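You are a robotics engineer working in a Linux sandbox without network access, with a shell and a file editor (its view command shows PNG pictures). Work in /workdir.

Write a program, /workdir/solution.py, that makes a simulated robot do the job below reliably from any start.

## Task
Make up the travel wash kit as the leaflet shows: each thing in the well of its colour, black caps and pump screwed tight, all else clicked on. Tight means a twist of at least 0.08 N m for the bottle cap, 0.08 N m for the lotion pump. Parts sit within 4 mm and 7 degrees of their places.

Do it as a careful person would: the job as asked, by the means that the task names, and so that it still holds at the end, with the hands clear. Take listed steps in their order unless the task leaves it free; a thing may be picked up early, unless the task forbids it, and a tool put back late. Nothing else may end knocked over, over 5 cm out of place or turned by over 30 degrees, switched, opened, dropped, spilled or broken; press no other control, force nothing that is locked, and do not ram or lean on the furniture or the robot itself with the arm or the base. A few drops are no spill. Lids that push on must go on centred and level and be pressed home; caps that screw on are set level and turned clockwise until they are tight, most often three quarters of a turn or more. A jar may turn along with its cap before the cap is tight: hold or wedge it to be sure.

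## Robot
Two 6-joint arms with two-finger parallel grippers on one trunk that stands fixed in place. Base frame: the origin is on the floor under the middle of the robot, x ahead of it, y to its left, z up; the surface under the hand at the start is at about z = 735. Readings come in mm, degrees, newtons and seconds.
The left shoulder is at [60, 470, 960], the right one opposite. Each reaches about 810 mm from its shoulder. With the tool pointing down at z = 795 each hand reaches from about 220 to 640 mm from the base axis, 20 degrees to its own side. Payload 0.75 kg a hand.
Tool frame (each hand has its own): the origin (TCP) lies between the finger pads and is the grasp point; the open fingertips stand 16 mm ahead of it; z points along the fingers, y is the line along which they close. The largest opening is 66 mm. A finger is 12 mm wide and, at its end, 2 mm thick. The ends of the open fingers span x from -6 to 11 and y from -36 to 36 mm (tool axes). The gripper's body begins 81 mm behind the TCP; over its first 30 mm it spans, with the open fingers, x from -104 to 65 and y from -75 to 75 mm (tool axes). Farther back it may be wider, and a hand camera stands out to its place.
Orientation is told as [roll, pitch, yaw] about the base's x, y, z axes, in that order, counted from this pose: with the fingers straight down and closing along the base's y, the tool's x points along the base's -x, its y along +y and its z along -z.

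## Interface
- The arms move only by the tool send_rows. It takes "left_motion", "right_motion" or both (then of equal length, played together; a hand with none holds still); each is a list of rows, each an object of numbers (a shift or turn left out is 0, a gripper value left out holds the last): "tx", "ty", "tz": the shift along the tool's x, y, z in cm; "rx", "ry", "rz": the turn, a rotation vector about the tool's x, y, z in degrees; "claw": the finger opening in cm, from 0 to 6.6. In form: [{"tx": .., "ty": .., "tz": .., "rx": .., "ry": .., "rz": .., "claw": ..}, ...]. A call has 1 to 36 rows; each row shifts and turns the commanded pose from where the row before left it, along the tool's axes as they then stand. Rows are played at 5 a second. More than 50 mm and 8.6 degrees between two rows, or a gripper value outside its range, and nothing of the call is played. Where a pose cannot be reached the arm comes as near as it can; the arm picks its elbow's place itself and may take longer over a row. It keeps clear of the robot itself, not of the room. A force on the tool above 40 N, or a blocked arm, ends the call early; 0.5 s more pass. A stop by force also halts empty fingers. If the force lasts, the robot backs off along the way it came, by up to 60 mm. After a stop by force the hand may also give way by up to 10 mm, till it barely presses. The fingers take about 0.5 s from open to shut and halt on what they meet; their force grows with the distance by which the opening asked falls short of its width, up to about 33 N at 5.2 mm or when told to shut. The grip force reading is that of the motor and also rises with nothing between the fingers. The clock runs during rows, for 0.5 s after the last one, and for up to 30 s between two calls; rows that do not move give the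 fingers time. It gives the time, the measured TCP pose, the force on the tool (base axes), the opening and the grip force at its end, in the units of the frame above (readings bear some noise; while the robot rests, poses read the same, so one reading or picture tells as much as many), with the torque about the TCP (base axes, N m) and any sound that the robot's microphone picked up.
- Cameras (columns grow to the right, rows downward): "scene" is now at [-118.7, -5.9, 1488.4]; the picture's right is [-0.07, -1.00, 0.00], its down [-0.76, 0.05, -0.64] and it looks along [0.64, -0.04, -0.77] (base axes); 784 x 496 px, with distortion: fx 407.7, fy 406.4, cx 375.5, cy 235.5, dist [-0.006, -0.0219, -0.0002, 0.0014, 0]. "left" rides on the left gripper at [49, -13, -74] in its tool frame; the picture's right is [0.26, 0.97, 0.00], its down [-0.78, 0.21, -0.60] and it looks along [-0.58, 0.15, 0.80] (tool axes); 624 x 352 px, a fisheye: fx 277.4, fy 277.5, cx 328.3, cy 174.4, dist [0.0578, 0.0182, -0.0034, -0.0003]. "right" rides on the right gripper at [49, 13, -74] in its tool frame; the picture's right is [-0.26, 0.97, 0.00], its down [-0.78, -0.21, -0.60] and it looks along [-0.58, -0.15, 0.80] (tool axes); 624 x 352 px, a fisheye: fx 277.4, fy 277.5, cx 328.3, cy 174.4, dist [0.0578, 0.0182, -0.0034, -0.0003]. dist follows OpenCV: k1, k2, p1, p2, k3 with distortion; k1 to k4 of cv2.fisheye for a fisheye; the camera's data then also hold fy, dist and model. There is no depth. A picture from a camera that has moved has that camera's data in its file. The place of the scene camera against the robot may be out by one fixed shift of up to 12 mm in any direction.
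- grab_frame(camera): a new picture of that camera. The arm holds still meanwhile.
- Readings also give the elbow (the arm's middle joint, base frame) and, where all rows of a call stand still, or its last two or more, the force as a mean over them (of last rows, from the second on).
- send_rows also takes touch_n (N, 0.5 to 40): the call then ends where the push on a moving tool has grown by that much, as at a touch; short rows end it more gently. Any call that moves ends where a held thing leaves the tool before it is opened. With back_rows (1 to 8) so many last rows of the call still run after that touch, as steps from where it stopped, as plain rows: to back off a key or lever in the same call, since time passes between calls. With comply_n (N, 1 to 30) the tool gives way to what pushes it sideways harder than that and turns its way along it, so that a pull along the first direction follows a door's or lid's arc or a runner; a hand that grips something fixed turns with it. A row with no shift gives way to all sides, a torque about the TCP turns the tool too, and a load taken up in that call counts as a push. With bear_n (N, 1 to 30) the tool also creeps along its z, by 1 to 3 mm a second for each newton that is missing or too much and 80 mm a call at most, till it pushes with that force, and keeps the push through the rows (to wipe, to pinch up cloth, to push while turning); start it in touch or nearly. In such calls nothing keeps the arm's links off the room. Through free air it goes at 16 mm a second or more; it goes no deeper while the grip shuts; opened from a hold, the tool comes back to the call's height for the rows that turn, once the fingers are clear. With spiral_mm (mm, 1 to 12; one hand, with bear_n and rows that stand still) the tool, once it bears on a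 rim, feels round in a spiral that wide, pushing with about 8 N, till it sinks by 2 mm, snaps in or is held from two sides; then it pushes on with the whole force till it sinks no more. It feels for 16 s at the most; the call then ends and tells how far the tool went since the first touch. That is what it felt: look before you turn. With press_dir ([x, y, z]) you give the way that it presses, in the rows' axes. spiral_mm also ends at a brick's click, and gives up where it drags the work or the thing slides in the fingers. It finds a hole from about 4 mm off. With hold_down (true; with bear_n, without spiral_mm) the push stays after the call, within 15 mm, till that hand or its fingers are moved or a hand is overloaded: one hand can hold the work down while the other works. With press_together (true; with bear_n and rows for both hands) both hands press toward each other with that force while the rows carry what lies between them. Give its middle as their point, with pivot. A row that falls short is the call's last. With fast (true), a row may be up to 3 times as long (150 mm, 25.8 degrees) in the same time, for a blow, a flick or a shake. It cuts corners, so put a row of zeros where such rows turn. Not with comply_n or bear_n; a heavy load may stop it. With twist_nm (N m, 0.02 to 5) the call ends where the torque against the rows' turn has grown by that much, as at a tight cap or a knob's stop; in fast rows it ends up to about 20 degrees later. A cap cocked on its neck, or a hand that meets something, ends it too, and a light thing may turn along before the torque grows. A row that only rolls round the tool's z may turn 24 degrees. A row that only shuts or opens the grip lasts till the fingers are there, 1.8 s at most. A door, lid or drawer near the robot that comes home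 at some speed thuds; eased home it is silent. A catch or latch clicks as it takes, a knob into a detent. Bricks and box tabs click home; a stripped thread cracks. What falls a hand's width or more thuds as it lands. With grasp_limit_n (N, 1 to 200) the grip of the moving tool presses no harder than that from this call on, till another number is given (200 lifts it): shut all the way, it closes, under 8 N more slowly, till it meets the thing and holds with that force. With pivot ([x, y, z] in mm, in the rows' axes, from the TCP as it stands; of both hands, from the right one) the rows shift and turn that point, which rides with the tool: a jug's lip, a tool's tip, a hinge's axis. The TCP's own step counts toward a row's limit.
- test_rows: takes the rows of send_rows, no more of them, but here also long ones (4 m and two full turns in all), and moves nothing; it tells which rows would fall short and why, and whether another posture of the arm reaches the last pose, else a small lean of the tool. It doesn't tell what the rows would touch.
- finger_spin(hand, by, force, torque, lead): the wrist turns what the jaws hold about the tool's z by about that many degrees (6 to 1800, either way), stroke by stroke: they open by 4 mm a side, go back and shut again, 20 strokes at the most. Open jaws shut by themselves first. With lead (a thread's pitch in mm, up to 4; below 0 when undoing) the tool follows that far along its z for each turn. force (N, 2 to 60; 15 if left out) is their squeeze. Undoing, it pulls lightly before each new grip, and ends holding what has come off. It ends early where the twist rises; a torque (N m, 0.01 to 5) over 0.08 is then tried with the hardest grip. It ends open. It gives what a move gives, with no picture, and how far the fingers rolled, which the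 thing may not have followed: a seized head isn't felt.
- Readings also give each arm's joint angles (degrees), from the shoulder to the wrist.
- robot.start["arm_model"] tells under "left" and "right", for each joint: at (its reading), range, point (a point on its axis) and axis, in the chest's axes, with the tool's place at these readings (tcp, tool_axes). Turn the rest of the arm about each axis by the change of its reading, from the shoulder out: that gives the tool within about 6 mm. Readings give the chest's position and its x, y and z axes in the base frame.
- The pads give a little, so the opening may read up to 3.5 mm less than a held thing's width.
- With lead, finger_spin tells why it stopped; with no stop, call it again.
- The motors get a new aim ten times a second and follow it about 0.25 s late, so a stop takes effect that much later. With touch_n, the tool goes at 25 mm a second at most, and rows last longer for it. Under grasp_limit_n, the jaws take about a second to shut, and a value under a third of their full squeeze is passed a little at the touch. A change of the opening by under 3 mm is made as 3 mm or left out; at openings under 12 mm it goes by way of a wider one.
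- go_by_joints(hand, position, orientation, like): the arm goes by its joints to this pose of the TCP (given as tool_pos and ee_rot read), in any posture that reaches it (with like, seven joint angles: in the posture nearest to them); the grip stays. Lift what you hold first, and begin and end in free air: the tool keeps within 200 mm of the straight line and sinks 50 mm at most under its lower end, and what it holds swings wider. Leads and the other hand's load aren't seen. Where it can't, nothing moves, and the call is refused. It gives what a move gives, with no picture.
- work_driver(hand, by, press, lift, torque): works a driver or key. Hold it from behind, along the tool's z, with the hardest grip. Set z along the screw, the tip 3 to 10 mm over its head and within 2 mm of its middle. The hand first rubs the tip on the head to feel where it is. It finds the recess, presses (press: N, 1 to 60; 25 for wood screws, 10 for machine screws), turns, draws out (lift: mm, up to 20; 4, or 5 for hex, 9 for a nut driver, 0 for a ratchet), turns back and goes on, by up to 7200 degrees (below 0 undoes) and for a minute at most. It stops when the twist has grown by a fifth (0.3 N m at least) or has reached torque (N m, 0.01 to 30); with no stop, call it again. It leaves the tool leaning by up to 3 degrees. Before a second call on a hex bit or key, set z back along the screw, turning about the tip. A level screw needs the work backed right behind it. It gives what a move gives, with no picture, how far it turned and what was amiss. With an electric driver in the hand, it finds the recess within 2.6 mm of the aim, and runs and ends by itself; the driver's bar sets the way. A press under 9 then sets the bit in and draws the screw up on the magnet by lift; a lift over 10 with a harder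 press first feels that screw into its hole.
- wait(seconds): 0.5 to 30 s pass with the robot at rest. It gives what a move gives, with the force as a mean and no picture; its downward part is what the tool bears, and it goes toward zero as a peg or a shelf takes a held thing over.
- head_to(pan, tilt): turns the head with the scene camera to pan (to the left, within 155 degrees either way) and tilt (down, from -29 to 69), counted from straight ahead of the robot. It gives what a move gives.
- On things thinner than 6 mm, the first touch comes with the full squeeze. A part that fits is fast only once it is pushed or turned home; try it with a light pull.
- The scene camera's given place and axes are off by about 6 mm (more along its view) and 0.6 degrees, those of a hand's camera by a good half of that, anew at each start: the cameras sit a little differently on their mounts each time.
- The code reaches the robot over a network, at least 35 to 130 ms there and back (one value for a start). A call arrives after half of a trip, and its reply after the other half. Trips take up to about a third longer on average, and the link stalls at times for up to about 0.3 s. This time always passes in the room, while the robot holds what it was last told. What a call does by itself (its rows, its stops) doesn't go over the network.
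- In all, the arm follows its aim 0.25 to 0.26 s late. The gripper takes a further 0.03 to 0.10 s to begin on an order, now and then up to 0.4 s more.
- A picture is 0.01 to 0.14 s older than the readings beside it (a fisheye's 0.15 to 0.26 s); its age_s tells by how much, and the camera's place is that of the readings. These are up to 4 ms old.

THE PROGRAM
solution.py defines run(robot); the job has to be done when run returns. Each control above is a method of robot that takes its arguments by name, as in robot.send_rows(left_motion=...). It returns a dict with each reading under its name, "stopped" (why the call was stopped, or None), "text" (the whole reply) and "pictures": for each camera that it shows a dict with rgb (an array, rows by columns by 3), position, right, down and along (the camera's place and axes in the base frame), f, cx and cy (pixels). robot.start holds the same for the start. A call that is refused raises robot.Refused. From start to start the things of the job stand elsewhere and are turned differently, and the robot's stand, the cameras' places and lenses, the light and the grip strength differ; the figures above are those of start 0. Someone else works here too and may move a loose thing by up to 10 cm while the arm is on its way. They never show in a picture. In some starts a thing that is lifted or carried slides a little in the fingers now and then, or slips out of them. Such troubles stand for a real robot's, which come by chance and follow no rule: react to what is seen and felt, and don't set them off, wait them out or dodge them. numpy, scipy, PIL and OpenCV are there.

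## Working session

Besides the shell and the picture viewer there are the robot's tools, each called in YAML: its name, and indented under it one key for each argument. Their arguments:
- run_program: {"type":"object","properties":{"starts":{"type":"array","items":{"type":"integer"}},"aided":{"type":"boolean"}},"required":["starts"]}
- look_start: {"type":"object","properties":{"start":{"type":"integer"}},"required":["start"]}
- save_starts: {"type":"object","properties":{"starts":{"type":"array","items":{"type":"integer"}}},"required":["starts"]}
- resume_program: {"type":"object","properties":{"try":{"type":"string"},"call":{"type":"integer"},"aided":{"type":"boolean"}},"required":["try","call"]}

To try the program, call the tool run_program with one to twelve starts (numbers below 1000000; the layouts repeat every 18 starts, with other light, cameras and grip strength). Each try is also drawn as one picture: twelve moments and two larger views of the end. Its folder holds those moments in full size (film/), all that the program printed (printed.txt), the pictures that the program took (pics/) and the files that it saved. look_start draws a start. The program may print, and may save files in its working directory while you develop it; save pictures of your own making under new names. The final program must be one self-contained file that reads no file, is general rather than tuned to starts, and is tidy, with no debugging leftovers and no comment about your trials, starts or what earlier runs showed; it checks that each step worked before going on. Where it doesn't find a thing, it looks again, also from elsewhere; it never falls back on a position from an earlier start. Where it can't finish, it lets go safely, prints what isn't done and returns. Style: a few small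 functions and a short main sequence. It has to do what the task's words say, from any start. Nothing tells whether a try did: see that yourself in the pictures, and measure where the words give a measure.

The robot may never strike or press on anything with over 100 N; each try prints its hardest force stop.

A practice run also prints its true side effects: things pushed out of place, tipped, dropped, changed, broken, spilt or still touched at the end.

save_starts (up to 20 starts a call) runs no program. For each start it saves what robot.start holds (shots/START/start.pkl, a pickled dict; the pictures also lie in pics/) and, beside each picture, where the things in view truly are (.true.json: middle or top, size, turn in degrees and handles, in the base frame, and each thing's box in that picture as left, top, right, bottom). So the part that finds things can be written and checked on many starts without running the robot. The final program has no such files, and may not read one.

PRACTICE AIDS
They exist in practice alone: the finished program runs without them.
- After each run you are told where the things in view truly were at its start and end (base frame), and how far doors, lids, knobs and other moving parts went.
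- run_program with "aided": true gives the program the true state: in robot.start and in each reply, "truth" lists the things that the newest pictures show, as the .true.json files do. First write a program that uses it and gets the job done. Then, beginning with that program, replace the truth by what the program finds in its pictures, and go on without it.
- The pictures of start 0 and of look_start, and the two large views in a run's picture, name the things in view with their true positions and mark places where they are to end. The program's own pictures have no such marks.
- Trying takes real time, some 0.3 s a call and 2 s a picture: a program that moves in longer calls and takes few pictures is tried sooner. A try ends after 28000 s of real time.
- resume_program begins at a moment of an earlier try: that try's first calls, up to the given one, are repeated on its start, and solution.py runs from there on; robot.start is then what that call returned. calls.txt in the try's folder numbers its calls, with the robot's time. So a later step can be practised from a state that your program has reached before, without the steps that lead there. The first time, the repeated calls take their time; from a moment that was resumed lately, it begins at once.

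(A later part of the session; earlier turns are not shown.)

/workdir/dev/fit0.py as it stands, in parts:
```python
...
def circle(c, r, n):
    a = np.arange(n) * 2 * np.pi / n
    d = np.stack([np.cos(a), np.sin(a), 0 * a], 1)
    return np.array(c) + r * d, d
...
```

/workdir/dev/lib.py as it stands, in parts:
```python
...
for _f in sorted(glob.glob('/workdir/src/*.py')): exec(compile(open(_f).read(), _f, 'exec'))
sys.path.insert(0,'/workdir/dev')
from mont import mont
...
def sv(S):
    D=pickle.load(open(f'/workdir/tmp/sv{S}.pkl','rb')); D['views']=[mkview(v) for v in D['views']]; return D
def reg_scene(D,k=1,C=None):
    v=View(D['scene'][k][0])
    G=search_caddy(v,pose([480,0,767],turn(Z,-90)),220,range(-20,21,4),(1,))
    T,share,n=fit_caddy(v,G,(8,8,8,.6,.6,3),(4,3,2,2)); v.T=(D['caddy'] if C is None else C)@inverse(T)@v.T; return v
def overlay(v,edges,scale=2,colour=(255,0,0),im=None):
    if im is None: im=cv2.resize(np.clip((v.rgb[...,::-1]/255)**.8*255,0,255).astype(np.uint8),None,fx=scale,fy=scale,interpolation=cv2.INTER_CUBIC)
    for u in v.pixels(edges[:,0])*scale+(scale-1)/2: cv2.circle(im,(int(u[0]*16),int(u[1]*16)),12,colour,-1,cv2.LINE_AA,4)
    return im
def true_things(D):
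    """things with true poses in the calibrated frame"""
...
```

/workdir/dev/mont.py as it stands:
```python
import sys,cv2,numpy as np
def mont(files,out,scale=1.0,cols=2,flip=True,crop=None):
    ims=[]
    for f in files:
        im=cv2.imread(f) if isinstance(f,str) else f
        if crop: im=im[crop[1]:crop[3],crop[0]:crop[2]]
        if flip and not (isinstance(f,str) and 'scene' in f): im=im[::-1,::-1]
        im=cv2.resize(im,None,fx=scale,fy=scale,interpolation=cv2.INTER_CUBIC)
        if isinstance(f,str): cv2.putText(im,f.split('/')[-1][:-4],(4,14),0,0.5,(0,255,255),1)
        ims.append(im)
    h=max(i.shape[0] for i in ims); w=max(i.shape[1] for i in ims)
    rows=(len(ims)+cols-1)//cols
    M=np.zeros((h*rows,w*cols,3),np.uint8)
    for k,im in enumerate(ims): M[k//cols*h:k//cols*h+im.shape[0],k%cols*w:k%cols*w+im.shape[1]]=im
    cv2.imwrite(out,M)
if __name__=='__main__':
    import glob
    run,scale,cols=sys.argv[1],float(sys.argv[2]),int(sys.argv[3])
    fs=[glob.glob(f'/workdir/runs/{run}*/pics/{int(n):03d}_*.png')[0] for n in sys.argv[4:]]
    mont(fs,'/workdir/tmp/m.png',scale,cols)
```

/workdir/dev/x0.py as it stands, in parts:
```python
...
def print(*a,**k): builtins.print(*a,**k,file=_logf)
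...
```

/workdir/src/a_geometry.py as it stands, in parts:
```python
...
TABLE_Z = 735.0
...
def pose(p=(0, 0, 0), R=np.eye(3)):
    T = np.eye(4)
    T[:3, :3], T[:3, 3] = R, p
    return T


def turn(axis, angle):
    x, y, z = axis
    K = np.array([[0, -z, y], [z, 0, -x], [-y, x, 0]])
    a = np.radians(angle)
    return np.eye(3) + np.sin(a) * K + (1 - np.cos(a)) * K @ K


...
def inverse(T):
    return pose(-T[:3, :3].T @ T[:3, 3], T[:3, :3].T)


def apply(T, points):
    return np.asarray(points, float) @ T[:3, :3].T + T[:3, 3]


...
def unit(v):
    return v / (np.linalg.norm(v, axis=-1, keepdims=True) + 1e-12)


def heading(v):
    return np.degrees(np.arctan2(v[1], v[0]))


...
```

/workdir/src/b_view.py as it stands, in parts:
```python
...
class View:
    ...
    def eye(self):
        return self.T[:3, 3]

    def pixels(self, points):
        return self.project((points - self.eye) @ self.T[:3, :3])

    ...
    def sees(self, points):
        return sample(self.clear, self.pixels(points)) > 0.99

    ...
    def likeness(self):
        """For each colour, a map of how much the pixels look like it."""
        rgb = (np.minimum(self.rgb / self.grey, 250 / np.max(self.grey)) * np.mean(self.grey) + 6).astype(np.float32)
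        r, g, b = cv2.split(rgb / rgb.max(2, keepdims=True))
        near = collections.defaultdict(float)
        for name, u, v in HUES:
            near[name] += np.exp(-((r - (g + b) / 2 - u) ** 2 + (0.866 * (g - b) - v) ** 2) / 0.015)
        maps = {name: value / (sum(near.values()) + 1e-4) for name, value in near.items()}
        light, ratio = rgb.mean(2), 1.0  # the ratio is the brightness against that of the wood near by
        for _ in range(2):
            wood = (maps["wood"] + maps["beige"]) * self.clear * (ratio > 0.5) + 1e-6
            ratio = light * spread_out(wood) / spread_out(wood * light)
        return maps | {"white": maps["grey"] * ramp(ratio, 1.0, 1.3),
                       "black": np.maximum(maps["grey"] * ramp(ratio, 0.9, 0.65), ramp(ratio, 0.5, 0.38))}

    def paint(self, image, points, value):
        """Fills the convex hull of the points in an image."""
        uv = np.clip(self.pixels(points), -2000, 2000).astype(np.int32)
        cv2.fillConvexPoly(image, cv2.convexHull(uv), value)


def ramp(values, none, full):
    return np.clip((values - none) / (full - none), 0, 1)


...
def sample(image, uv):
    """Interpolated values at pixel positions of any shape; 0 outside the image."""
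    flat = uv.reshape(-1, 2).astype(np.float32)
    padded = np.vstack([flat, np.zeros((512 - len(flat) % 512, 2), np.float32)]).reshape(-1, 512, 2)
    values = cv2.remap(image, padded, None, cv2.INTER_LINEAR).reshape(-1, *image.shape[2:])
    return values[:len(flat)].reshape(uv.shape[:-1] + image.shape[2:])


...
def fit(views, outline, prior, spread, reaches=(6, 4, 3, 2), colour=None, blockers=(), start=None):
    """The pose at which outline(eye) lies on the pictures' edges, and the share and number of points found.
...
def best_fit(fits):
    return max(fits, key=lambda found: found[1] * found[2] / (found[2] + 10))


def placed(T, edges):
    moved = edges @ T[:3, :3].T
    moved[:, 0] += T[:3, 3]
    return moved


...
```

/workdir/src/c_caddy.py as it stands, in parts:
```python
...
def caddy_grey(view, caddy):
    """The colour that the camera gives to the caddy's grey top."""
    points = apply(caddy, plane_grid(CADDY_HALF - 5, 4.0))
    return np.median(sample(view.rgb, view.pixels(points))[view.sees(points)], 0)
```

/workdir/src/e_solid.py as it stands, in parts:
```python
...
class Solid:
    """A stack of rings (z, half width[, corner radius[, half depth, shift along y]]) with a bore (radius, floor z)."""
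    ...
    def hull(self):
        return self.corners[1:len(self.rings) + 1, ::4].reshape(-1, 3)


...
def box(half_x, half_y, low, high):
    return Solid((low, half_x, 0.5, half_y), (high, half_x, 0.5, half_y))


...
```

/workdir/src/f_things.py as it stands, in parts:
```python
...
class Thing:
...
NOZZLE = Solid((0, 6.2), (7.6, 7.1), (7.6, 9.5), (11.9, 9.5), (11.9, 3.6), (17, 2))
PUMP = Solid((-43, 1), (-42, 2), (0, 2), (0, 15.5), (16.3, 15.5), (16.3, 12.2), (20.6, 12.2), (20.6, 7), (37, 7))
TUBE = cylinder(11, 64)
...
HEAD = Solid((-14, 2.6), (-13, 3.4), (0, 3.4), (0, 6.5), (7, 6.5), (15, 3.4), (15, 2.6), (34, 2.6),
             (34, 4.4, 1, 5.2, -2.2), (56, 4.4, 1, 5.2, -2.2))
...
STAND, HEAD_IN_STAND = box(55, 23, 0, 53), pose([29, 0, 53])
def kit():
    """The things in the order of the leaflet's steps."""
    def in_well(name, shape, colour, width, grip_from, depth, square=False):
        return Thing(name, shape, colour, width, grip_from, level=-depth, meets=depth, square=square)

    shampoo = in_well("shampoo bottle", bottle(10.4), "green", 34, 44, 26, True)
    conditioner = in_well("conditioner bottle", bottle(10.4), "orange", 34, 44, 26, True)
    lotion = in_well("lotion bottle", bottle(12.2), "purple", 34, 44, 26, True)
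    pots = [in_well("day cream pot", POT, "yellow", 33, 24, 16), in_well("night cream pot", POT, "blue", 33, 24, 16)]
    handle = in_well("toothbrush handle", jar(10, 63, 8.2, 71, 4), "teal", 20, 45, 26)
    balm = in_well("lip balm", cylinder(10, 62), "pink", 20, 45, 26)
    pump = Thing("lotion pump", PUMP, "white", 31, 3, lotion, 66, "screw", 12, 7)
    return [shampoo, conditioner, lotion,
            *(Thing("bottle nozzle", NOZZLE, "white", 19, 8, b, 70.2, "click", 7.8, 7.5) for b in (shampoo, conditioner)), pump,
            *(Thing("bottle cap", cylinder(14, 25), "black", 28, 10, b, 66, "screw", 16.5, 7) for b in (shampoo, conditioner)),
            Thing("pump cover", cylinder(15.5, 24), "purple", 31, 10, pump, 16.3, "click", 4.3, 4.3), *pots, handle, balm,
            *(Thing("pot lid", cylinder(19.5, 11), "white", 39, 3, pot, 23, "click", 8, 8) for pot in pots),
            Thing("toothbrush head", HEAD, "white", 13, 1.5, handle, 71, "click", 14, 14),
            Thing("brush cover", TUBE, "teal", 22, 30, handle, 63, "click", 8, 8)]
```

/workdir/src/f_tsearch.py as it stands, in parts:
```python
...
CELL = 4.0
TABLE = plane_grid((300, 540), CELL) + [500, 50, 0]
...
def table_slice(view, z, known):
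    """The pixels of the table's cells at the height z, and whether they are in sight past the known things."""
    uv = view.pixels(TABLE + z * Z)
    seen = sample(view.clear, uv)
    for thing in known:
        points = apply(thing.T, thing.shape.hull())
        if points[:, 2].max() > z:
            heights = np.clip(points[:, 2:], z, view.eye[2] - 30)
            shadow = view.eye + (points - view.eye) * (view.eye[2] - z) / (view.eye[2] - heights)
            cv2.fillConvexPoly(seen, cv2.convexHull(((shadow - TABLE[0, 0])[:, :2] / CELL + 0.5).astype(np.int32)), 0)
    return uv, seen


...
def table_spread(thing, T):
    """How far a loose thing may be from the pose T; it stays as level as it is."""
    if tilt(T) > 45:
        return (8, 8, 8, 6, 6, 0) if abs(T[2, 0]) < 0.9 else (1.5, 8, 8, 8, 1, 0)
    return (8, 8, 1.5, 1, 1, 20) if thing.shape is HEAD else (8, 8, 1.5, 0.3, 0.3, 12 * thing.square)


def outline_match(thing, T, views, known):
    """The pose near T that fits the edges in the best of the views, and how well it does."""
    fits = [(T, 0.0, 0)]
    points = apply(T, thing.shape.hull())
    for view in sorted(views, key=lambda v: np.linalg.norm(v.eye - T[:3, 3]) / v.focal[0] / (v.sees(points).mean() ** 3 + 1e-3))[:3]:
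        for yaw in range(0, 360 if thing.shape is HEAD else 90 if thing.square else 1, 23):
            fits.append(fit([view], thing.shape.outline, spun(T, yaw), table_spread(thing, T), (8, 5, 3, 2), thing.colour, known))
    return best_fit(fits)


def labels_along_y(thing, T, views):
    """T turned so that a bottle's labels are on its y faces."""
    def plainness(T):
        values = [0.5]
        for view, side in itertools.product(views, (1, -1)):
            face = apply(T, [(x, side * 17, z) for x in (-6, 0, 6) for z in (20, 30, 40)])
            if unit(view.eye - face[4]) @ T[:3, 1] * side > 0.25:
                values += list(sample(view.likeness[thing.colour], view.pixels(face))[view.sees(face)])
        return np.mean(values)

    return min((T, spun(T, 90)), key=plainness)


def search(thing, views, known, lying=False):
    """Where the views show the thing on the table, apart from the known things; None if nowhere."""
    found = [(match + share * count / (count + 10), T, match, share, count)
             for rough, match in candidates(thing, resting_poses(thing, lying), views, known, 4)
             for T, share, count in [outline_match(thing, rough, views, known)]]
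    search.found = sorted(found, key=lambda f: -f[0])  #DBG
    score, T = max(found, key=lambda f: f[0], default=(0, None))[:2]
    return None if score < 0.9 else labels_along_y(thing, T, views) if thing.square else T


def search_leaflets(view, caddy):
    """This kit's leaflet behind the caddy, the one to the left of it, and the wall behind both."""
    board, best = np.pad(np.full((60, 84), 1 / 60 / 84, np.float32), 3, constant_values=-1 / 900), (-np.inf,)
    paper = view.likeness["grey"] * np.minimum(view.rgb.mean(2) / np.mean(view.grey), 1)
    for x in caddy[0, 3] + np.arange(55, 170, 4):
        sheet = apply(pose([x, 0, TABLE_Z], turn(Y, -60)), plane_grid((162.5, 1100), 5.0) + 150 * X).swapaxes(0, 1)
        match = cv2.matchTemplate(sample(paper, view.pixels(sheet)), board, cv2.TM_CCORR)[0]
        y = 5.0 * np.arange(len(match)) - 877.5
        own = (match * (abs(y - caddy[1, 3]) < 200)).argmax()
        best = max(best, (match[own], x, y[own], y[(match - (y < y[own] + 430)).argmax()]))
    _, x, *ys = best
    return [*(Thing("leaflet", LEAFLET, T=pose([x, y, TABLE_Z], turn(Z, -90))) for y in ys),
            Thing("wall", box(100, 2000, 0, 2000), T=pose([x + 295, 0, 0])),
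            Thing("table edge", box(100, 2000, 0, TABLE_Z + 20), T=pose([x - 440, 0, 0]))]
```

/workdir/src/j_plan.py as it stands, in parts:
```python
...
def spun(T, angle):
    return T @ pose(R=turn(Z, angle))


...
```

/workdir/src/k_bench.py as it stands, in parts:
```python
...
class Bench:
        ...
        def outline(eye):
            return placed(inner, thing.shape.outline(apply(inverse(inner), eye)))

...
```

View /workdir/tmp/m.png

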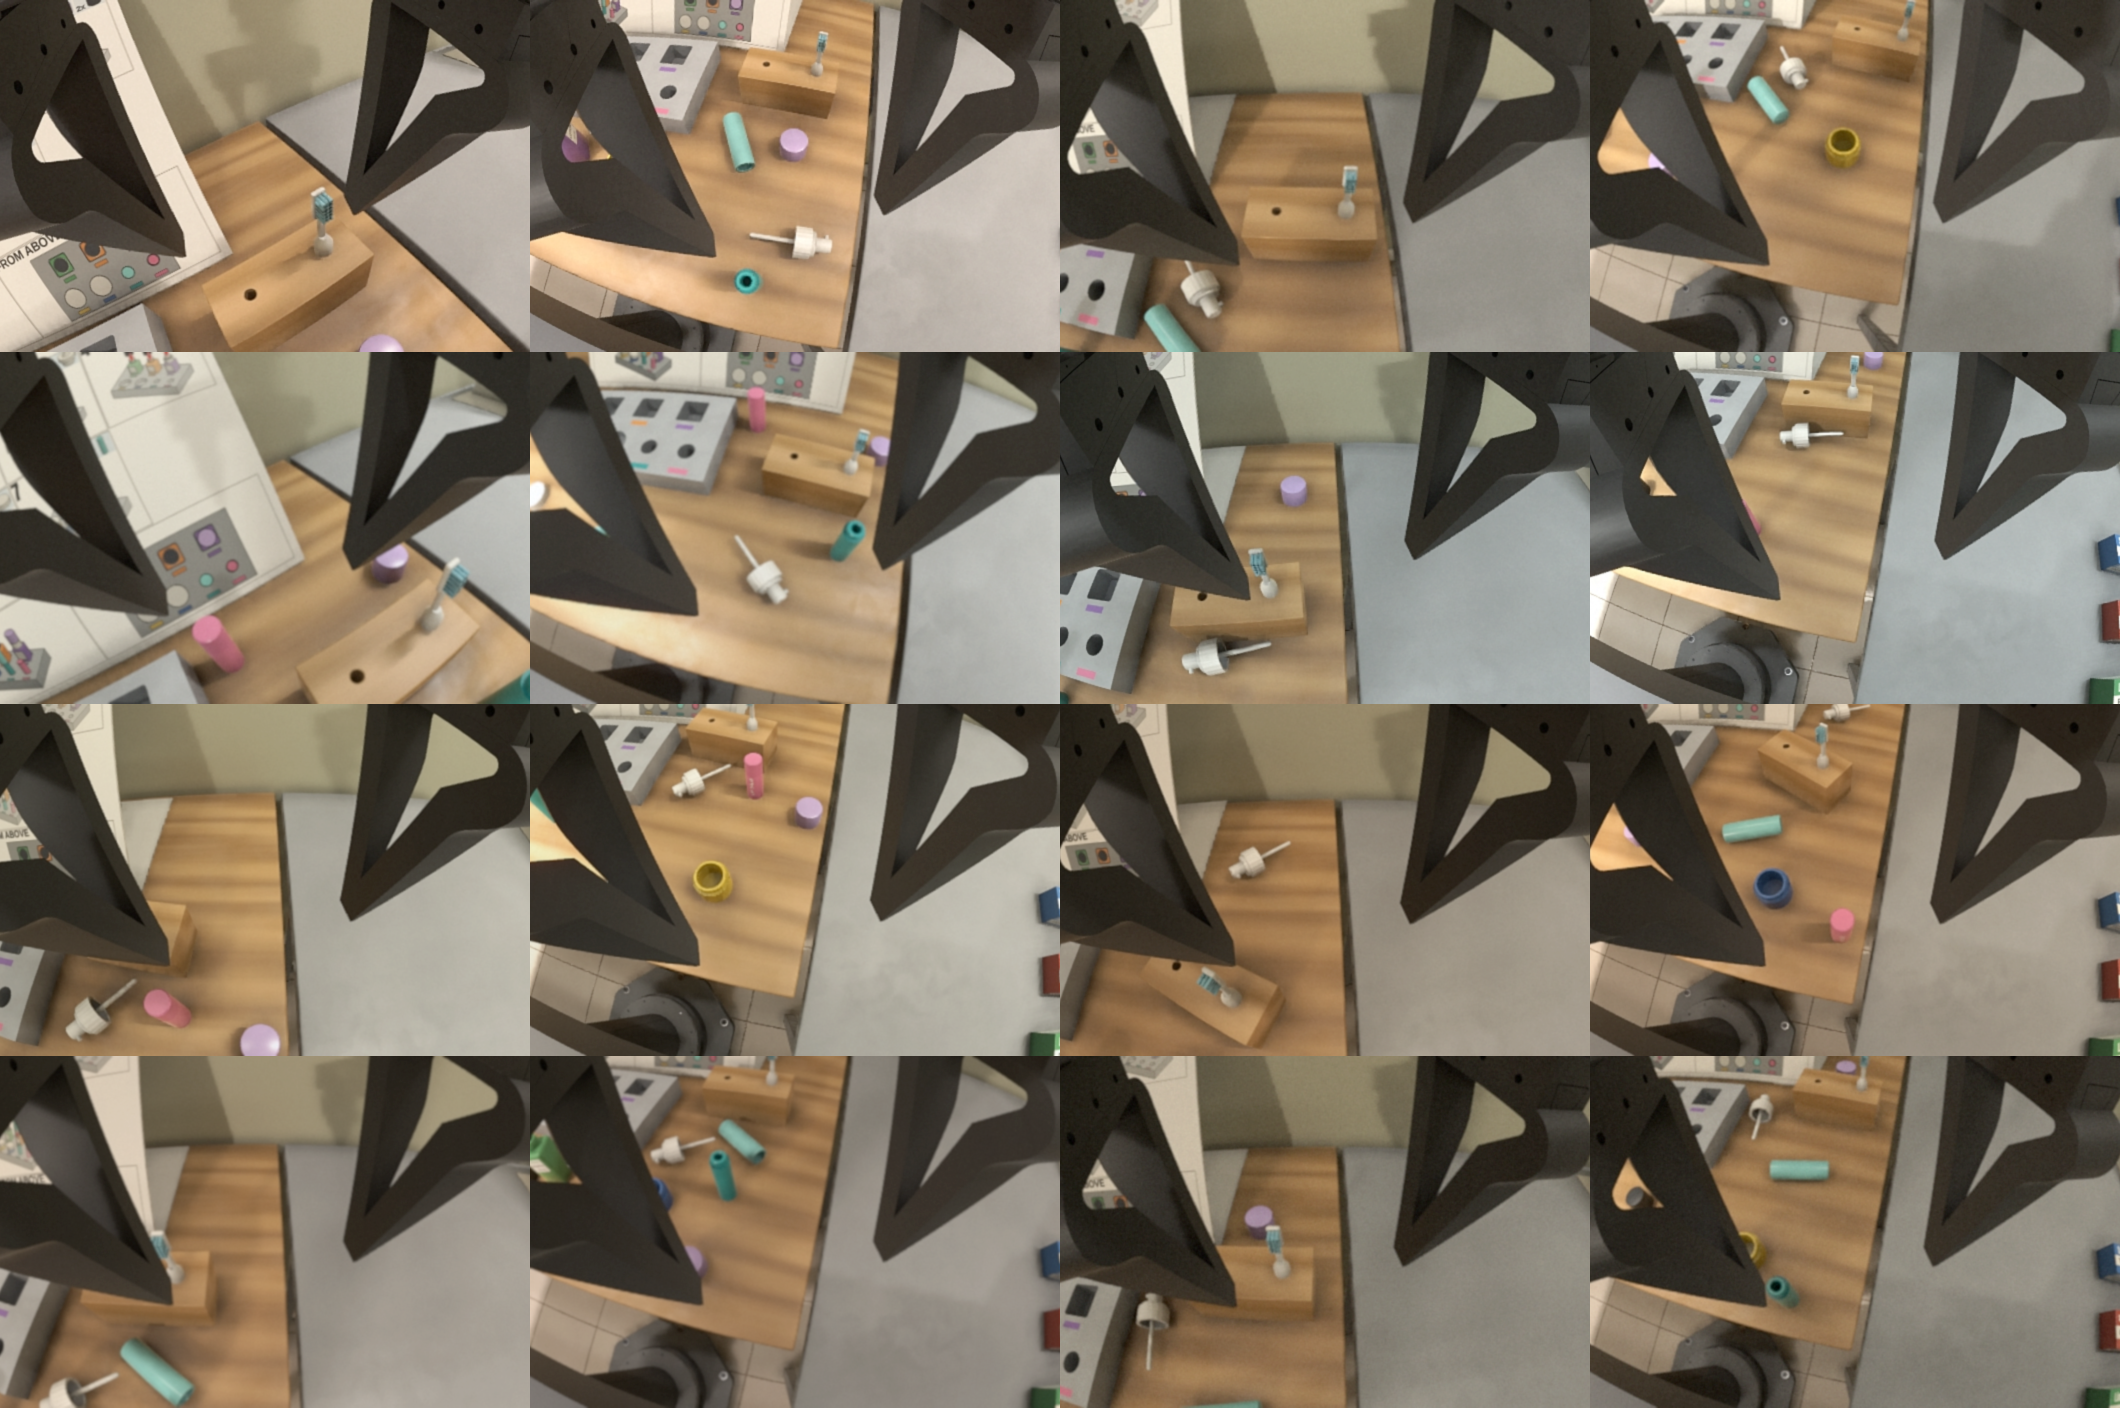

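```bash
cd /workdir && cat > tmp/v11.py <<'E'
import sys,pickle; sys.path.insert(0,'/workdir/dev')
from lib import *
ims=[]
for S in range(18,27):
    D=sv(S); true=true_things(D); sc=reg_scene(D); sc.grey=caddy_grey(sc,D['caddy'])
    row=[]
    for t in true[:3]:
        for a in range(0,360,90):
            T=spun(t.T,a); n=T[:3,1]; f=unit(sc.eye-t.middle)@n
            if f>0.15:
                g=np.array([[[x,17,z] for x in np.linspace(-22,22,44)] for z in np.linspace(75,-5,80)])
                c=sample(sc.rgb,sc.pixels(apply(T,g)))/sc.grey*sc.grey.mean()
                im=np.clip(c[...,::-1]*1.2,0,255).astype(np.uint8).copy(); cv2.putText(im,f'{"L" if a%180==0 else "-"}{f:.1f}'.replace('0.','.'),(1,10),0,.35,(0,0,0)); row.append(im)
    row+= [np.zeros((80,44,3),np.uint8)]*(6-len(row)); ims.append(np.hstack(row))
cv2.imwrite('/workdir/tmp/m.png',cv2.resize(np.vstack([np.hstack(ims[k:k+3]) for k in (0,3,6)]),None,fx=2,fy=2))
E
python3 tmp/v11.py
```

```text
(no output)
```

View /workdir/tmp/m.png

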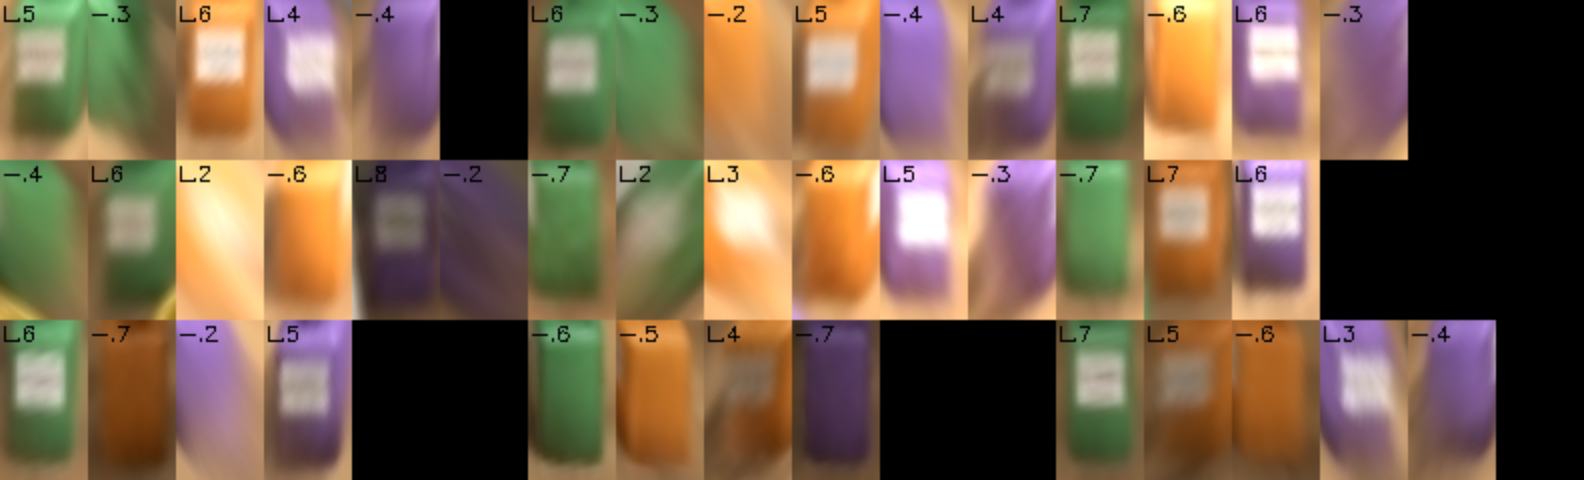

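```bash
cd /workdir && python3 - <<'E'
s=open('src/b_view.py').read()
old=s[s.index('        return maps | {"white"'):s.index('    def paint')]
new='''        black = np.maximum(maps["grey"] * ramp(ratio, 0.9, 0.65), ramp(ratio, 0.5, 0.38))
        return maps | {"black": black, "white": maps["grey"] * ramp(ratio, 1.0, 1.3),
                       "pale": (maps["grey"] + maps["teal"] + maps["blue"]) * ramp(ratio, 0.55, 0.8),
                       "bare": (maps["wood"] + maps["beige"]) * (1 - black)}

'''
s=s.replace(old,new)
open('src/b_view.py','w').write(s)

s=open('src/f_things.py').read()
s=s.replace('PUMP, "white"','PUMP, "pale"').replace('HEAD, "white"','HEAD, "pale"')
open('src/f_things.py','w').write(s)

s=open('src/f_tsearch.py').read()
old=s[s.index('def labels_along_y'):s.index('def search(')]
new='''def labels_along_y(thing, T, views):
    """T turned so that a bottle's labels are on its y faces."""
    def plainness(T):
        total = 0.0
        for view, side in itertools.product(views, (1, -1)):
            face = apply(T, [(x, side * 17, z) for x in (-5, 0, 5) for z in (39, 45, 51)])
            facing = max(unit(view.eye - face[4]) @ T[:3, 1] * side, 0)
            total += facing ** 2 * view.sees(face) @ (sample(view.likeness[thing.colour], view.pixels(face)) - 0.4)
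        return total

    return min((T, spun(T, 90)), key=plainness)


'''
s=s.replace(old,new)
s+='''

def fit_stand(head, views, known):
    """The stand that holds the brush head."""
    hole, fits = inverse(HEAD_IN_STAND), []
    for yaw in range(-126, -53, 6):
        T = pose(head.T[:3, 3], turn(Z, yaw))
        fits.append(fit(views, lambda eye: placed(hole, STAND.outline(apply(HEAD_IN_STAND, eye))), T, (2, 2, 1, 0, 0, 4), (4, 3, 2), blockers=known))
    fit_stand.fits = fits  #DBG
    return Thing("stand", STAND, T=best_fit(fits)[0] @ hole)
'''
open('src/f_tsearch.py','w').write(s)
E
cat > dev/g1.py <<'E'
import sys,pickle; sys.path.insert(0,'/workdir/dev')
from lib import *
mode=sys.argv[1]; pics=[]
for S in map(int,sys.argv[2:]):
    D=sv(S); true=true_things(D); sc=reg_scene(D); t0=time.time()
    sc.grey=caddy_grey(sc,D['caddy'])
    for k,v in enumerate(D['views']): v.grey=caddy_grey(D['views'][0 if v.side=='left' else 6],D['caddy'])
    views=[sc]+(D['views'][12:] if 'h' in mode else [])
    caddy=Thing('caddy',box(115,65,-32,0),T=D['caddy']); L=search_leaflets(sc,caddy.T); known=[caddy]+L[:2]+L[3:]
    known.append(Thing('nb',box(2000,200,0,TABLE_Z+60),T=pose([0,L[1].T[1,3]+30,0])))
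    print('==',S,[l.T[:2,3] for l in L[:2]])
    things=kit(); out=[]
    order=['green','orange','purple','yellow','blue','pink','teal','black','white','pale']
    for th in sorted(things,key=lambda t:(t.shape is HEAD,t.shape is NOZZLE,t.colour=='pale',t.colour in('white','black'),-t.shape.radius*(t.shape.high-t.shape.low))):
        T=search(th,views,known,lying=th.shape is PUMP or th.shape is TUBE); f=search.found
        tr=[t for t in true if t.name==th.name and t.T is not None]
        if T is not None: th.T=T; known.append(th)
        def err(T): return min((np.linalg.norm((T-t.T)[:2,3]) for t in tr),default=-1)
        e=err(f[0][1]) if f else -1; yaw=''
        if th.square and T is not None: yaw=round((heading(T[:3,0])-heading(tr[0].T[:3,0])+90)%180-90)
        wrong=[x[0] for x in f if err(x[1])>15] if tr else [x[0] for x in f[1:] if np.linalg.norm((x[1]-f[0][1])[:2,3])>25]
        bad=T is None or e>8 or (yaw and abs(yaw)>6) or (wrong and f[0][0]-max(wrong)<.2) or f[0][0]<.95
        if bad or 'v' in mode or th.shape is HEAD: print('  ',th.name,'NONE' if T is None else '','err',round(e,1),yaw,'|',*[f"{x[0]:.2f}({x[2]:.2f},{x[3]:.2f},{x[4]})@{x[1][0,3]:.0f},{x[1][1,3]:.0f}" for x in f[:3]])
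        if th.shape is HEAD and T is not None:
            st=fit_stand(th,views,known); known.append(st); print('     head yaw',round(heading(T[:3,0])),'stand',round(heading(st.T[:3,0])),*[f'{heading(x[0][:3,0]):.0f}:{x[1]:.2f}' for x in fit_stand.fits])
    print('   t',round(time.time()-t0,1))
    if 'p' in mode:
        v=sc; im=None
        for th in known[1:]:
            if th.shape.high<500: im=overlay(v,placed(th.T,th.shape.outline(apply(inverse(th.T),v.eye))),im=im)
        pics.append(im[340:700,280:1220])
if pics: mont(pics,'/workdir/tmp/m.png',1,2,flip=False)
E
(python3 dev/g1.py h 18 19 20 21 22 > tmp/a.txt 2>&1 &  python3 dev/g1.py h 23 24 25 26 > tmp/b.txt 2>&1; wait; cat tmp/a.txt tmp/b.txt)
```

```text
== 18 [array([564.49, -62.5 ]), array([564.49, 662.5 ])]
   toothbrush head  err -1  | 1.13(0.32,0.87,118)@290,-342 0.93(0.40,0.57,119)@489,-323 0.85(0.42,0.50,63)@267,-142
     head yaw -178 stand -68 -126:0.32 -122:0.33 -114:0.29 -110:0.30 -105:0.32 -94:0.29 -92:0.26 -84:0.28 -75:0.27 -72:0.33 -68:0.37 -60:0.33 -53:0.31
   t 15.1
== 19 [array([599.31,  17.5 ]), array([599.31, 672.5 ])]
   bottle cap  err 8.1  | 1.41(0.56,0.95,86)@447,196 1.18(0.38,0.96,50)@506,212 0.47(0.20,0.35,32)@347,430
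   pot lid  err 8.6  | 1.52(0.72,0.87,129)@352,310 1.39(0.71,0.75,112)@422,338 0.99(0.49,0.56,86)@505,-226
   pot lid  err 9.4  | 1.39(0.71,0.75,112)@422,338 0.99(0.49,0.56,86)@505,-226 0.77(0.34,0.60,26)@371,-425
   toothbrush head  err -1  | 0.96(0.36,0.65,128)@560,-347 0.68(0.31,0.41,84)@419,-167 0.67(0.34,0.38,66)@335,365
     head yaw -102 stand -92 -127:0.29 -118:0.36 -113:0.40 -108:0.41 -101:0.44 -94:0.61 -92:0.73 -91:0.67 -81:0.47 -73:0.40 -67:0.36 -62:0.38 -55:0.31
   t 17.2
== 20 [array([ 565.8, -142.5]), array([565.8, 617.5])]
   toothbrush head  err -1  | 1.17(0.45,0.77,152)@436,-366 0.95(0.35,0.70,64)@261,-125 0.90(0.39,0.56,109)@342,-366
     head yaw -98 stand -93 -128:0.32 -118:0.30 -113:0.35 -108:0.32 -100:0.40 -95:0.61 -93:0.75 -92:0.66 -79:0.34 -72:0.35 -67:0.34 -60:0.35 -55:0.29
   t 17.8
== 21 [array([603.2,   7.5]), array([603.2, 667.5])]
   bottle nozzle  err 1.1  | 1.06(0.53,0.60,73)@404,265 0.87(0.34,0.60,78)@595,204 0.59(0.31,0.37,29)@356,299
   toothbrush head  err -1  | 1.22(0.48,0.79,150)@528,-281 1.00(0.38,0.70,87)@280,150 0.82(0.31,0.57,77)@282,88
     head yaw -78 stand -83 -125:0.31 -118:0.38 -112:0.38 -106:0.40 -100:0.41 -92:0.51 -88:0.53 -83:0.80 -83:0.76 -77:0.46 -68:0.39 -61:0.44 -55:0.41
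   t 15.1
== 22 [array([606.04,  17.5 ]), array([606.04, 692.5 ])]
   lotion bottle  err 4.3 90 | 1.12(0.42,0.76,123)@396,195 0.69(0.22,0.52,113)@383,194 0.45(0.32,0.17,37)@435,-312
   toothbrush head  err -1  | 1.11(0.40,0.78,105)@291,-141 1.05(0.36,0.78,76)@558,-232 0.83(0.35,0.54,83)@260,295
     head yaw -160 stand -108 -127:0.29 -118:0.26 -114:0.26 -108:0.36 -104:0.26 -94:0.24 -89:0.33 -86:0.23 -79:0.31 -74:0.31 -63:0.32 -58:0.34 -55:0.33
   t 17.1
== 23 [array([605.44,  27.5 ]), array([605.44, 662.5 ])]
   bottle nozzle  err 4.3  | 1.29(0.62,0.74,89)@399,246 1.09(0.55,0.62,80)@598,228 0.75(0.34,0.65,17)@304,171
   toothbrush head  err -1  | 1.19(0.51,0.72,158)@491,-264 1.06(0.44,0.67,105)@296,84 0.81(0.37,0.49,100)@356,132
     head yaw 63 stand -114 -125:0.41 -121:0.53 -114:0.67 -113:0.65 -104:0.42 -97:0.38 -92:0.39 -82:0.36 -76:0.29 -72:0.27 -65:0.29 -60:0.31 -54:0.28
   t 15.6
== 24 [array([605.57,  -2.5 ]), array([605.57, 712.5 ])]
   toothbrush head  err -1  | 1.27(0.50,0.81,166)@548,-259 0.92(0.31,0.66,119)@402,-102 0.85(0.32,0.58,115)@393,-92
     head yaw -129 stand -90 -126:0.33 -123:0.34 -113:0.33 -108:0.38 -103:0.39 -100:0.42 -90:0.50 -86:0.49 -84:0.39 -72:0.35 -65:0.33 -60:0.30 -55:0.31
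   t 17.8
== 25 [array([600.87,  -7.5 ]), array([600.87, 652.5 ])]
   lotion pump  err 466.0  | 1.06(0.60,0.54,59)@688,261 0.95(0.57,0.43,81)@669,267 0.93(0.60,0.38,79)@667,382
   toothbrush head  err -1  | 1.10(0.48,0.68,94)@555,-297 0.77(0.29,0.55,77)@531,183 0.72(0.31,0.52,36)@279,-278
     head yaw -92 stand -91 -126:0.34 -121:0.31 -114:0.34 -109:0.35 -104:0.38 -95:0.44 -91:0.55 -88:0.55 -82:0.45 -76:0.35 -64:0.31 -59:0.29 -56:0.29
   t 17.3
== 26 [array([ 603.57, -127.5 ]), array([603.57, 607.5 ])]
   toothbrush head  err -1  | 0.92(0.43,0.54,114)@542,-359 0.90(0.35,0.61,89)@320,-353 0.66(0.35,0.35,71)@316,-237
     head yaw 154 stand -92 -127:0.34 -119:0.34 -114:0.35 -107:0.41 -101:0.51 -97:0.60 -92:0.76 -92:0.76 -81:0.40 -72:0.34 -63:0.42 -61:0.39 -54:0.34
   t 16.4
```

```bash
cd /workdir && cat > tmp/v12.py <<'E'
import sys,pickle; sys.path.insert(0,'/workdir/dev')
from lib import *
S=int(sys.argv[1]); cls=sys.argv[2]
D=sv(S); true=true_things(D); sc=reg_scene(D); sc.grey=caddy_grey(sc,D['caddy'])
for k,v in enumerate(D['views']): v.grey=caddy_grey(D['views'][0 if v.side=='left' else 6],D['caddy'])
ims=[]
for v in [sc]+D['views'][12:]:
    a=np.clip((v.rgb[...,::-1]/255)**.8*255,0,255); b=np.stack([v.likeness[cls]]*3,-1)*255*v.clear[...,None]
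    for p in sys.argv[3:]:
        u=v.pixels(np.array(eval(p),float)); cv2.circle(a,(int(u[0]),int(u[1])),8,(0,0,255),1)
    c=(lambda m:m[80:432,80:610]) if v is sc else (lambda m:m[::-1,::-1][:,30:560])
    ims.append(np.hstack([c(a),c(b)]).astype(np.uint8))
mont(ims,'/workdir/tmp/m.png',.8,2,flip=False)
E
python3 tmp/v12.py 25 pale 688,261,750 667,382,750
```

```text
(no output)
```

View /workdir/tmp/m.png

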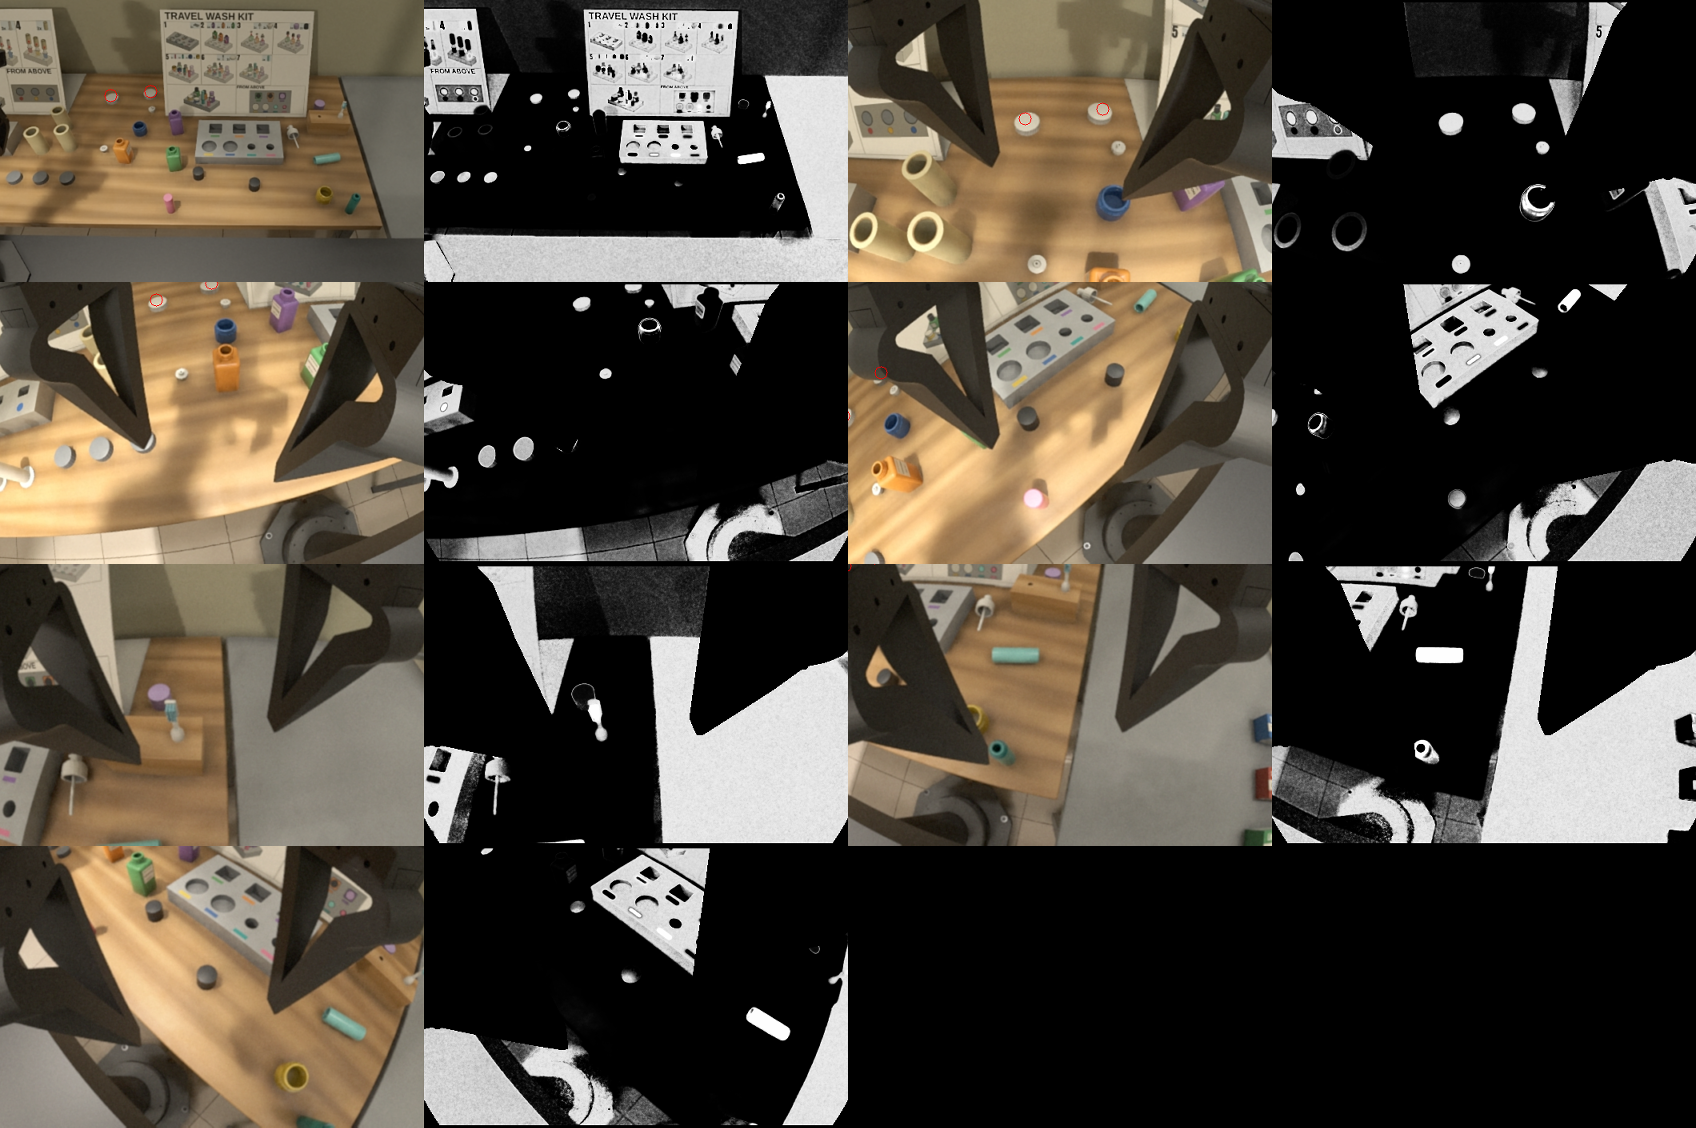

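```bash
cd /workdir && python3 - <<'E'
s=open('src/f_tsearch.py').read()
old=s[s.index('    for thing in known:\n        points = apply'):s.index('    return uv, seen')]
new='''    for thing in known:
        points = apply(thing.T, thing.shape.hull())
        shadow = view.eye + (points - view.eye) * (view.eye[2] - z) / np.maximum(view.eye[2] - points[:, 2:], 30)
        cv2.fillConvexPoly(seen, cv2.convexHull(((shadow - TABLE[0, 0])[:, :2] / CELL + 0.5).astype(np.int32)), 0)
'''
s=s.replace(old,new)
s=s[:s.index('def outline_match')]+'''def nearest_views(views, points, n):
    return sorted(views, key=lambda v: np.linalg.norm(v.eye - points.mean(0)) / v.focal[0] / (v.sees(points).mean() ** 3 + 1e-3))[:n]


def outline_match(thing, T, views, known):
    """The pose near T that fits the edges in the best of the views, and how well it does."""
    views = nearest_views(views, apply(T, thing.shape.hull()), 3)
    if thing.shape is HEAD:
        return best_fit(fit(views, stand_outline, spun(T, yaw), (4, 4, 1, 0, 0, 4), (5, 3, 2), blockers=known) for yaw in range(-126, -53, 8))
    return best_fit(fit([view], thing.shape.outline, spun(T, yaw), table_spread(thing, T), (8, 5, 3, 2), thing.colour, known)
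                    for view in views for yaw in range(0, 90 if thing.square else 1, 23))


def stand_outline(eye):
    """The edges of the brush head and its stand, in the head's frame."""
    return np.vstack([HEAD.outline(eye), placed(inverse(HEAD_IN_STAND), STAND.outline(apply(HEAD_IN_STAND, eye)))])


'''+s[s.index('def labels_along_y'):s.index('\n\ndef fit_stand')]
s=s.replace('Thing("table edge", box(100, 2000, 0, TABLE_Z + 20), T=pose([x - 440, 0, 0]))]','Thing("table edge", box(100, 2000, 0, 5), T=pose([x - 435, 0, TABLE_Z]))]')
open('src/f_tsearch.py','w').write(s)
s=open('dev/g1.py').read()
s=s.replace("box(2000,200,0,TABLE_Z+60),T=pose([0,L[1].T[1,3]+30,0])","box(2000,200,0,5),T=pose([0,L[1].T[1,3]+10,TABLE_Z])")
s=s[:s.index("            st=fit_stand")]+"            known.append(Thing('stand',STAND,T=T@inverse(HEAD_IN_STAND))); print('     head yaw',round(heading(T[:3,0])))\n"+s[s.index("    print('   t'"):]
open('dev/g1.py','w').write(s)
E
(python3 dev/g1.py h 18 19 20 21 22 > tmp/a.txt 2>&1 &  python3 dev/g1.py h 23 24 25 26 > tmp/b.txt 2>&1; wait; cat tmp/a.txt tmp/b.txt)
```

```text
== 18 [array([564.49, -62.5 ]), array([564.49, 662.5 ])]
   toothbrush head  err -1  | 0.90(0.40,0.51,724)@487,-323 0.75(0.41,0.35,366)@543,425 0.72(0.36,0.37,352)@304,413
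     head yaw -87
   t 15.4
== 19 [array([599.31,  17.5 ]), array([599.31, 672.5 ])]
   bottle cap  err 8.1  | 1.41(0.56,0.95,86)@447,196 0.52(0.39,0.20,18)@543,474 0.47(0.21,0.35,32)@347,430
   pot lid  err 8.6  | 1.52(0.72,0.87,129)@352,310 1.39(0.71,0.75,112)@422,338 0.99(0.49,0.56,86)@505,-226
   pot lid  err 9.4  | 1.39(0.71,0.75,112)@422,338 0.99(0.49,0.56,86)@505,-226 0.77(0.34,0.60,26)@371,-425
   bottle nozzle  err 6.7  | 1.07(0.44,0.72,65)@594,342 0.89(0.47,0.49,58)@590,469 0.63(0.34,0.38,33)@343,-411
   toothbrush head NONE err -1  | 0.83(0.36,0.48,635)@558,-346 0.83(0.48,0.37,373)@572,440 0.70(0.38,0.33,318)@328,418
   t 15.6
== 20 [array([ 565.8, -142.5]), array([565.8, 617.5])]
   toothbrush head  err -1  | 1.00(0.46,0.55,768)@433,-366 0.66(0.33,0.34,320)@305,377 0.64(0.34,0.31,349)@545,393
     head yaw -93
   t 15.5
== 21 [array([603.2,   7.5]), array([603.2, 667.5])]
   toothbrush head  err -1  | 1.05(0.48,0.58,714)@526,-283 0.64(0.30,0.35,299)@331,394 0.60(0.24,0.37,302)@245,74
     head yaw -81
   t 12.6
== 22 [array([606.04,  17.5 ]), array([606.04, 692.5 ])]
   shampoo bottle  err 1.3 8 | 1.10(0.48,0.66,146)@531,222 0.82(0.30,0.56,124)@522,221 0.64(0.25,0.44,97)@542,227
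   lotion bottle  err 4.3 90 | 1.12(0.41,0.76,123)@396,195 0.69(0.22,0.52,113)@383,194 0.46(0.18,0.33,66)@415,201
   toothbrush head  err -1  | 1.08(0.38,0.71,723)@544,-235 0.81(0.43,0.39,343)@344,452 0.67(0.28,0.40,353)@334,391
     head yaw -96
   t 14.7
== 23 [array([605.44,  27.5 ]), array([605.44, 662.5 ])]
   toothbrush head  err -1  | 1.05(0.51,0.55,681)@490,-263 0.63(0.31,0.33,277)@332,395 0.52(0.19,0.34,413)@516,-276
     head yaw -114
   t 16.0
== 24 [array([605.57,  -2.5 ]), array([605.57, 712.5 ])]
   toothbrush head  err -1  | 1.02(0.52,0.52,612)@543,-257 0.68(0.31,0.37,347)@339,455 0.62(0.25,0.38,472)@520,-249
     head yaw -94
   t 16.1
== 25 [array([600.87,  -7.5 ]), array([600.87, 652.5 ])]
   toothbrush head  err -1  | 0.94(0.48,0.47,579)@552,-297 0.60(0.19,0.41,528)@572,-293 0.58(0.23,0.36,311)@333,391
     head yaw -91
   t 15.6
== 26 [array([ 603.57, -127.5 ]), array([603.57, 607.5 ])]
   toothbrush head  err -1  | 1.07(0.43,0.65,940)@539,-355 0.70(0.40,0.31,258)@345,381 0.62(0.25,0.38,351)@669,-432
     head yaw -90
   t 13.0
```

```bash
cd /workdir && cat > tmp/v13.py <<'E'
import sys,pickle; sys.path.insert(0,'/workdir/dev')
from lib import *
pics=[]
for S in map(int,sys.argv[1:]):
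    D=sv(S); true=true_things(D); sc=reg_scene(D); sc.grey=caddy_grey(sc,D['caddy'])
    for k,v in enumerate(D['views']): v.grey=caddy_grey(D['views'][0 if v.side=='left' else 6],D['caddy'])
    views=[sc]+D['views'][12:15]
    L=search_leaflets(sc,D['caddy']); known=[Thing('caddy',box(115,65,-32,0),T=D['caddy'])]+L[:2]+L[3:]+[t for t in true if t.T is not None]
    new=[]
    for k in range(4):
        th=Thing('tube',Solid((0,18),(80,18),bore=(13,5)),'beige'); T=search(th,views,known); f=search.found
        print(S,*[f"{x[0]:.2f}({x[2]:.2f},{x[3]:.2f},{x[4]})@{x[1][0,3]:.0f},{x[1][1,3]:.0f}" for x in f[:3]])
        if f and k<3: th.T=f[0][1]; known.append(th); new.append(th)
    for v in views[:2]:
        im=None
        for th in new+L[1:2]: im=overlay(v,placed(th.T,th.shape.outline(apply(inverse(th.T),v.eye))),im=im)
        b=cv2.resize(np.stack([v.likeness['beige']]*3,-1)*255,None,fx=2,fy=2).astype(np.uint8)
        c=(lambda m:m[300:700,150:550]) if v is sc else (lambda m:m[::-1,::-1][300:700,50:450])
        pics+= [c(im),c(b)]
mont(pics,'/workdir/tmp/m.png',.6,8,flip=False)
E
python3 tmp/v13.py 18 19 20 21 22 25
```

```text
18 1.05(0.18,0.93,154)@427,396 0.96(0.17,0.85,156)@418,471 0.95(0.15,0.85,156)@417,470
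18 0.96(0.17,0.85,156)@418,471 0.95(0.15,0.85,156)@417,470 0.86(0.17,0.75,119)@496,431
18 0.86(0.17,0.75,119)@496,431
18
19 1.04(0.19,0.91,164)@533,440 0.93(0.17,0.88,61)@464,402 0.91(0.21,0.75,138)@454,477
19 0.94(0.18,0.88,61)@464,402 0.91(0.21,0.75,138)@454,477 0.89(0.20,0.74,137)@453,477
19 0.91(0.21,0.75,138)@454,477 0.89(0.20,0.74,137)@453,477 0.48(0.15,0.38,70)@478,503
19 0.63(0.12,0.65,34)@496,555
20 0.97(0.16,0.86,158)@427,345 0.42(0.14,0.33,61)@466,508 0.37(0.13,0.29,53)@307,23
20 1.04(0.12,0.97,174)@501,383 0.42(0.14,0.33,61)@466,508 0.37(0.13,0.29,53)@307,23
20 0.76(0.12,0.69,126)@416,419 0.42(0.14,0.33,61)@466,508 0.37(0.13,0.29,53)@307,23
20 0.43(0.14,0.34,63)@466,508 0.37(0.13,0.29,53)@307,23 0.35(0.14,0.26,45)@266,359
21 0.85(0.17,0.74,135)@467,450 0.84(0.18,0.71,131)@456,525 0.82(0.16,0.71,130)@455,524
21 0.84(0.18,0.71,131)@456,525 0.82(0.16,0.71,130)@455,524 0.58(0.15,0.48,75)@535,490
21 0.58(0.15,0.48,75)@535,490 0.43(0.13,0.35,55)@268,24 0.39(0.14,0.29,49)@287,335
21 0.43(0.13,0.35,55)@268,24 0.43(0.13,0.34,56)@277,117 0.39(0.14,0.29,49)@287,335
22 0.73(0.19,0.67,43)@250,41 0.45(0.19,0.31,56)@325,44 0.42(0.20,0.27,43)@282,342
22 0.50(0.21,0.35,43)@243,6 0.45(0.20,0.30,54)@321,50 0.42(0.20,0.27,43)@282,342
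22 0.45(0.20,0.30,54)@321,50 0.42(0.20,0.27,43)@282,342 0.39(0.19,0.26,32)@260,-24
22 0.84(0.16,0.74,135)@474,446 0.42(0.20,0.27,43)@282,342 0.40(0.16,0.30,38)@301,56
25 0.91(0.18,0.78,142)@472,448 0.87(0.15,0.77,141)@471,447 0.85(0.14,0.76,139)@464,519
25 0.94(0.16,0.84,152)@542,480 0.92(0.14,0.84,137)@464,519 0.90(0.12,0.83,151)@542,479
25 0.92(0.14,0.84,137)@464,519 0.37(0.12,0.30,55)@309,559 0.34(0.12,0.26,48)@310,497
25 0.37(0.12,0.30,55)@309,559 0.34(0.12,0.26,48)@310,497
```

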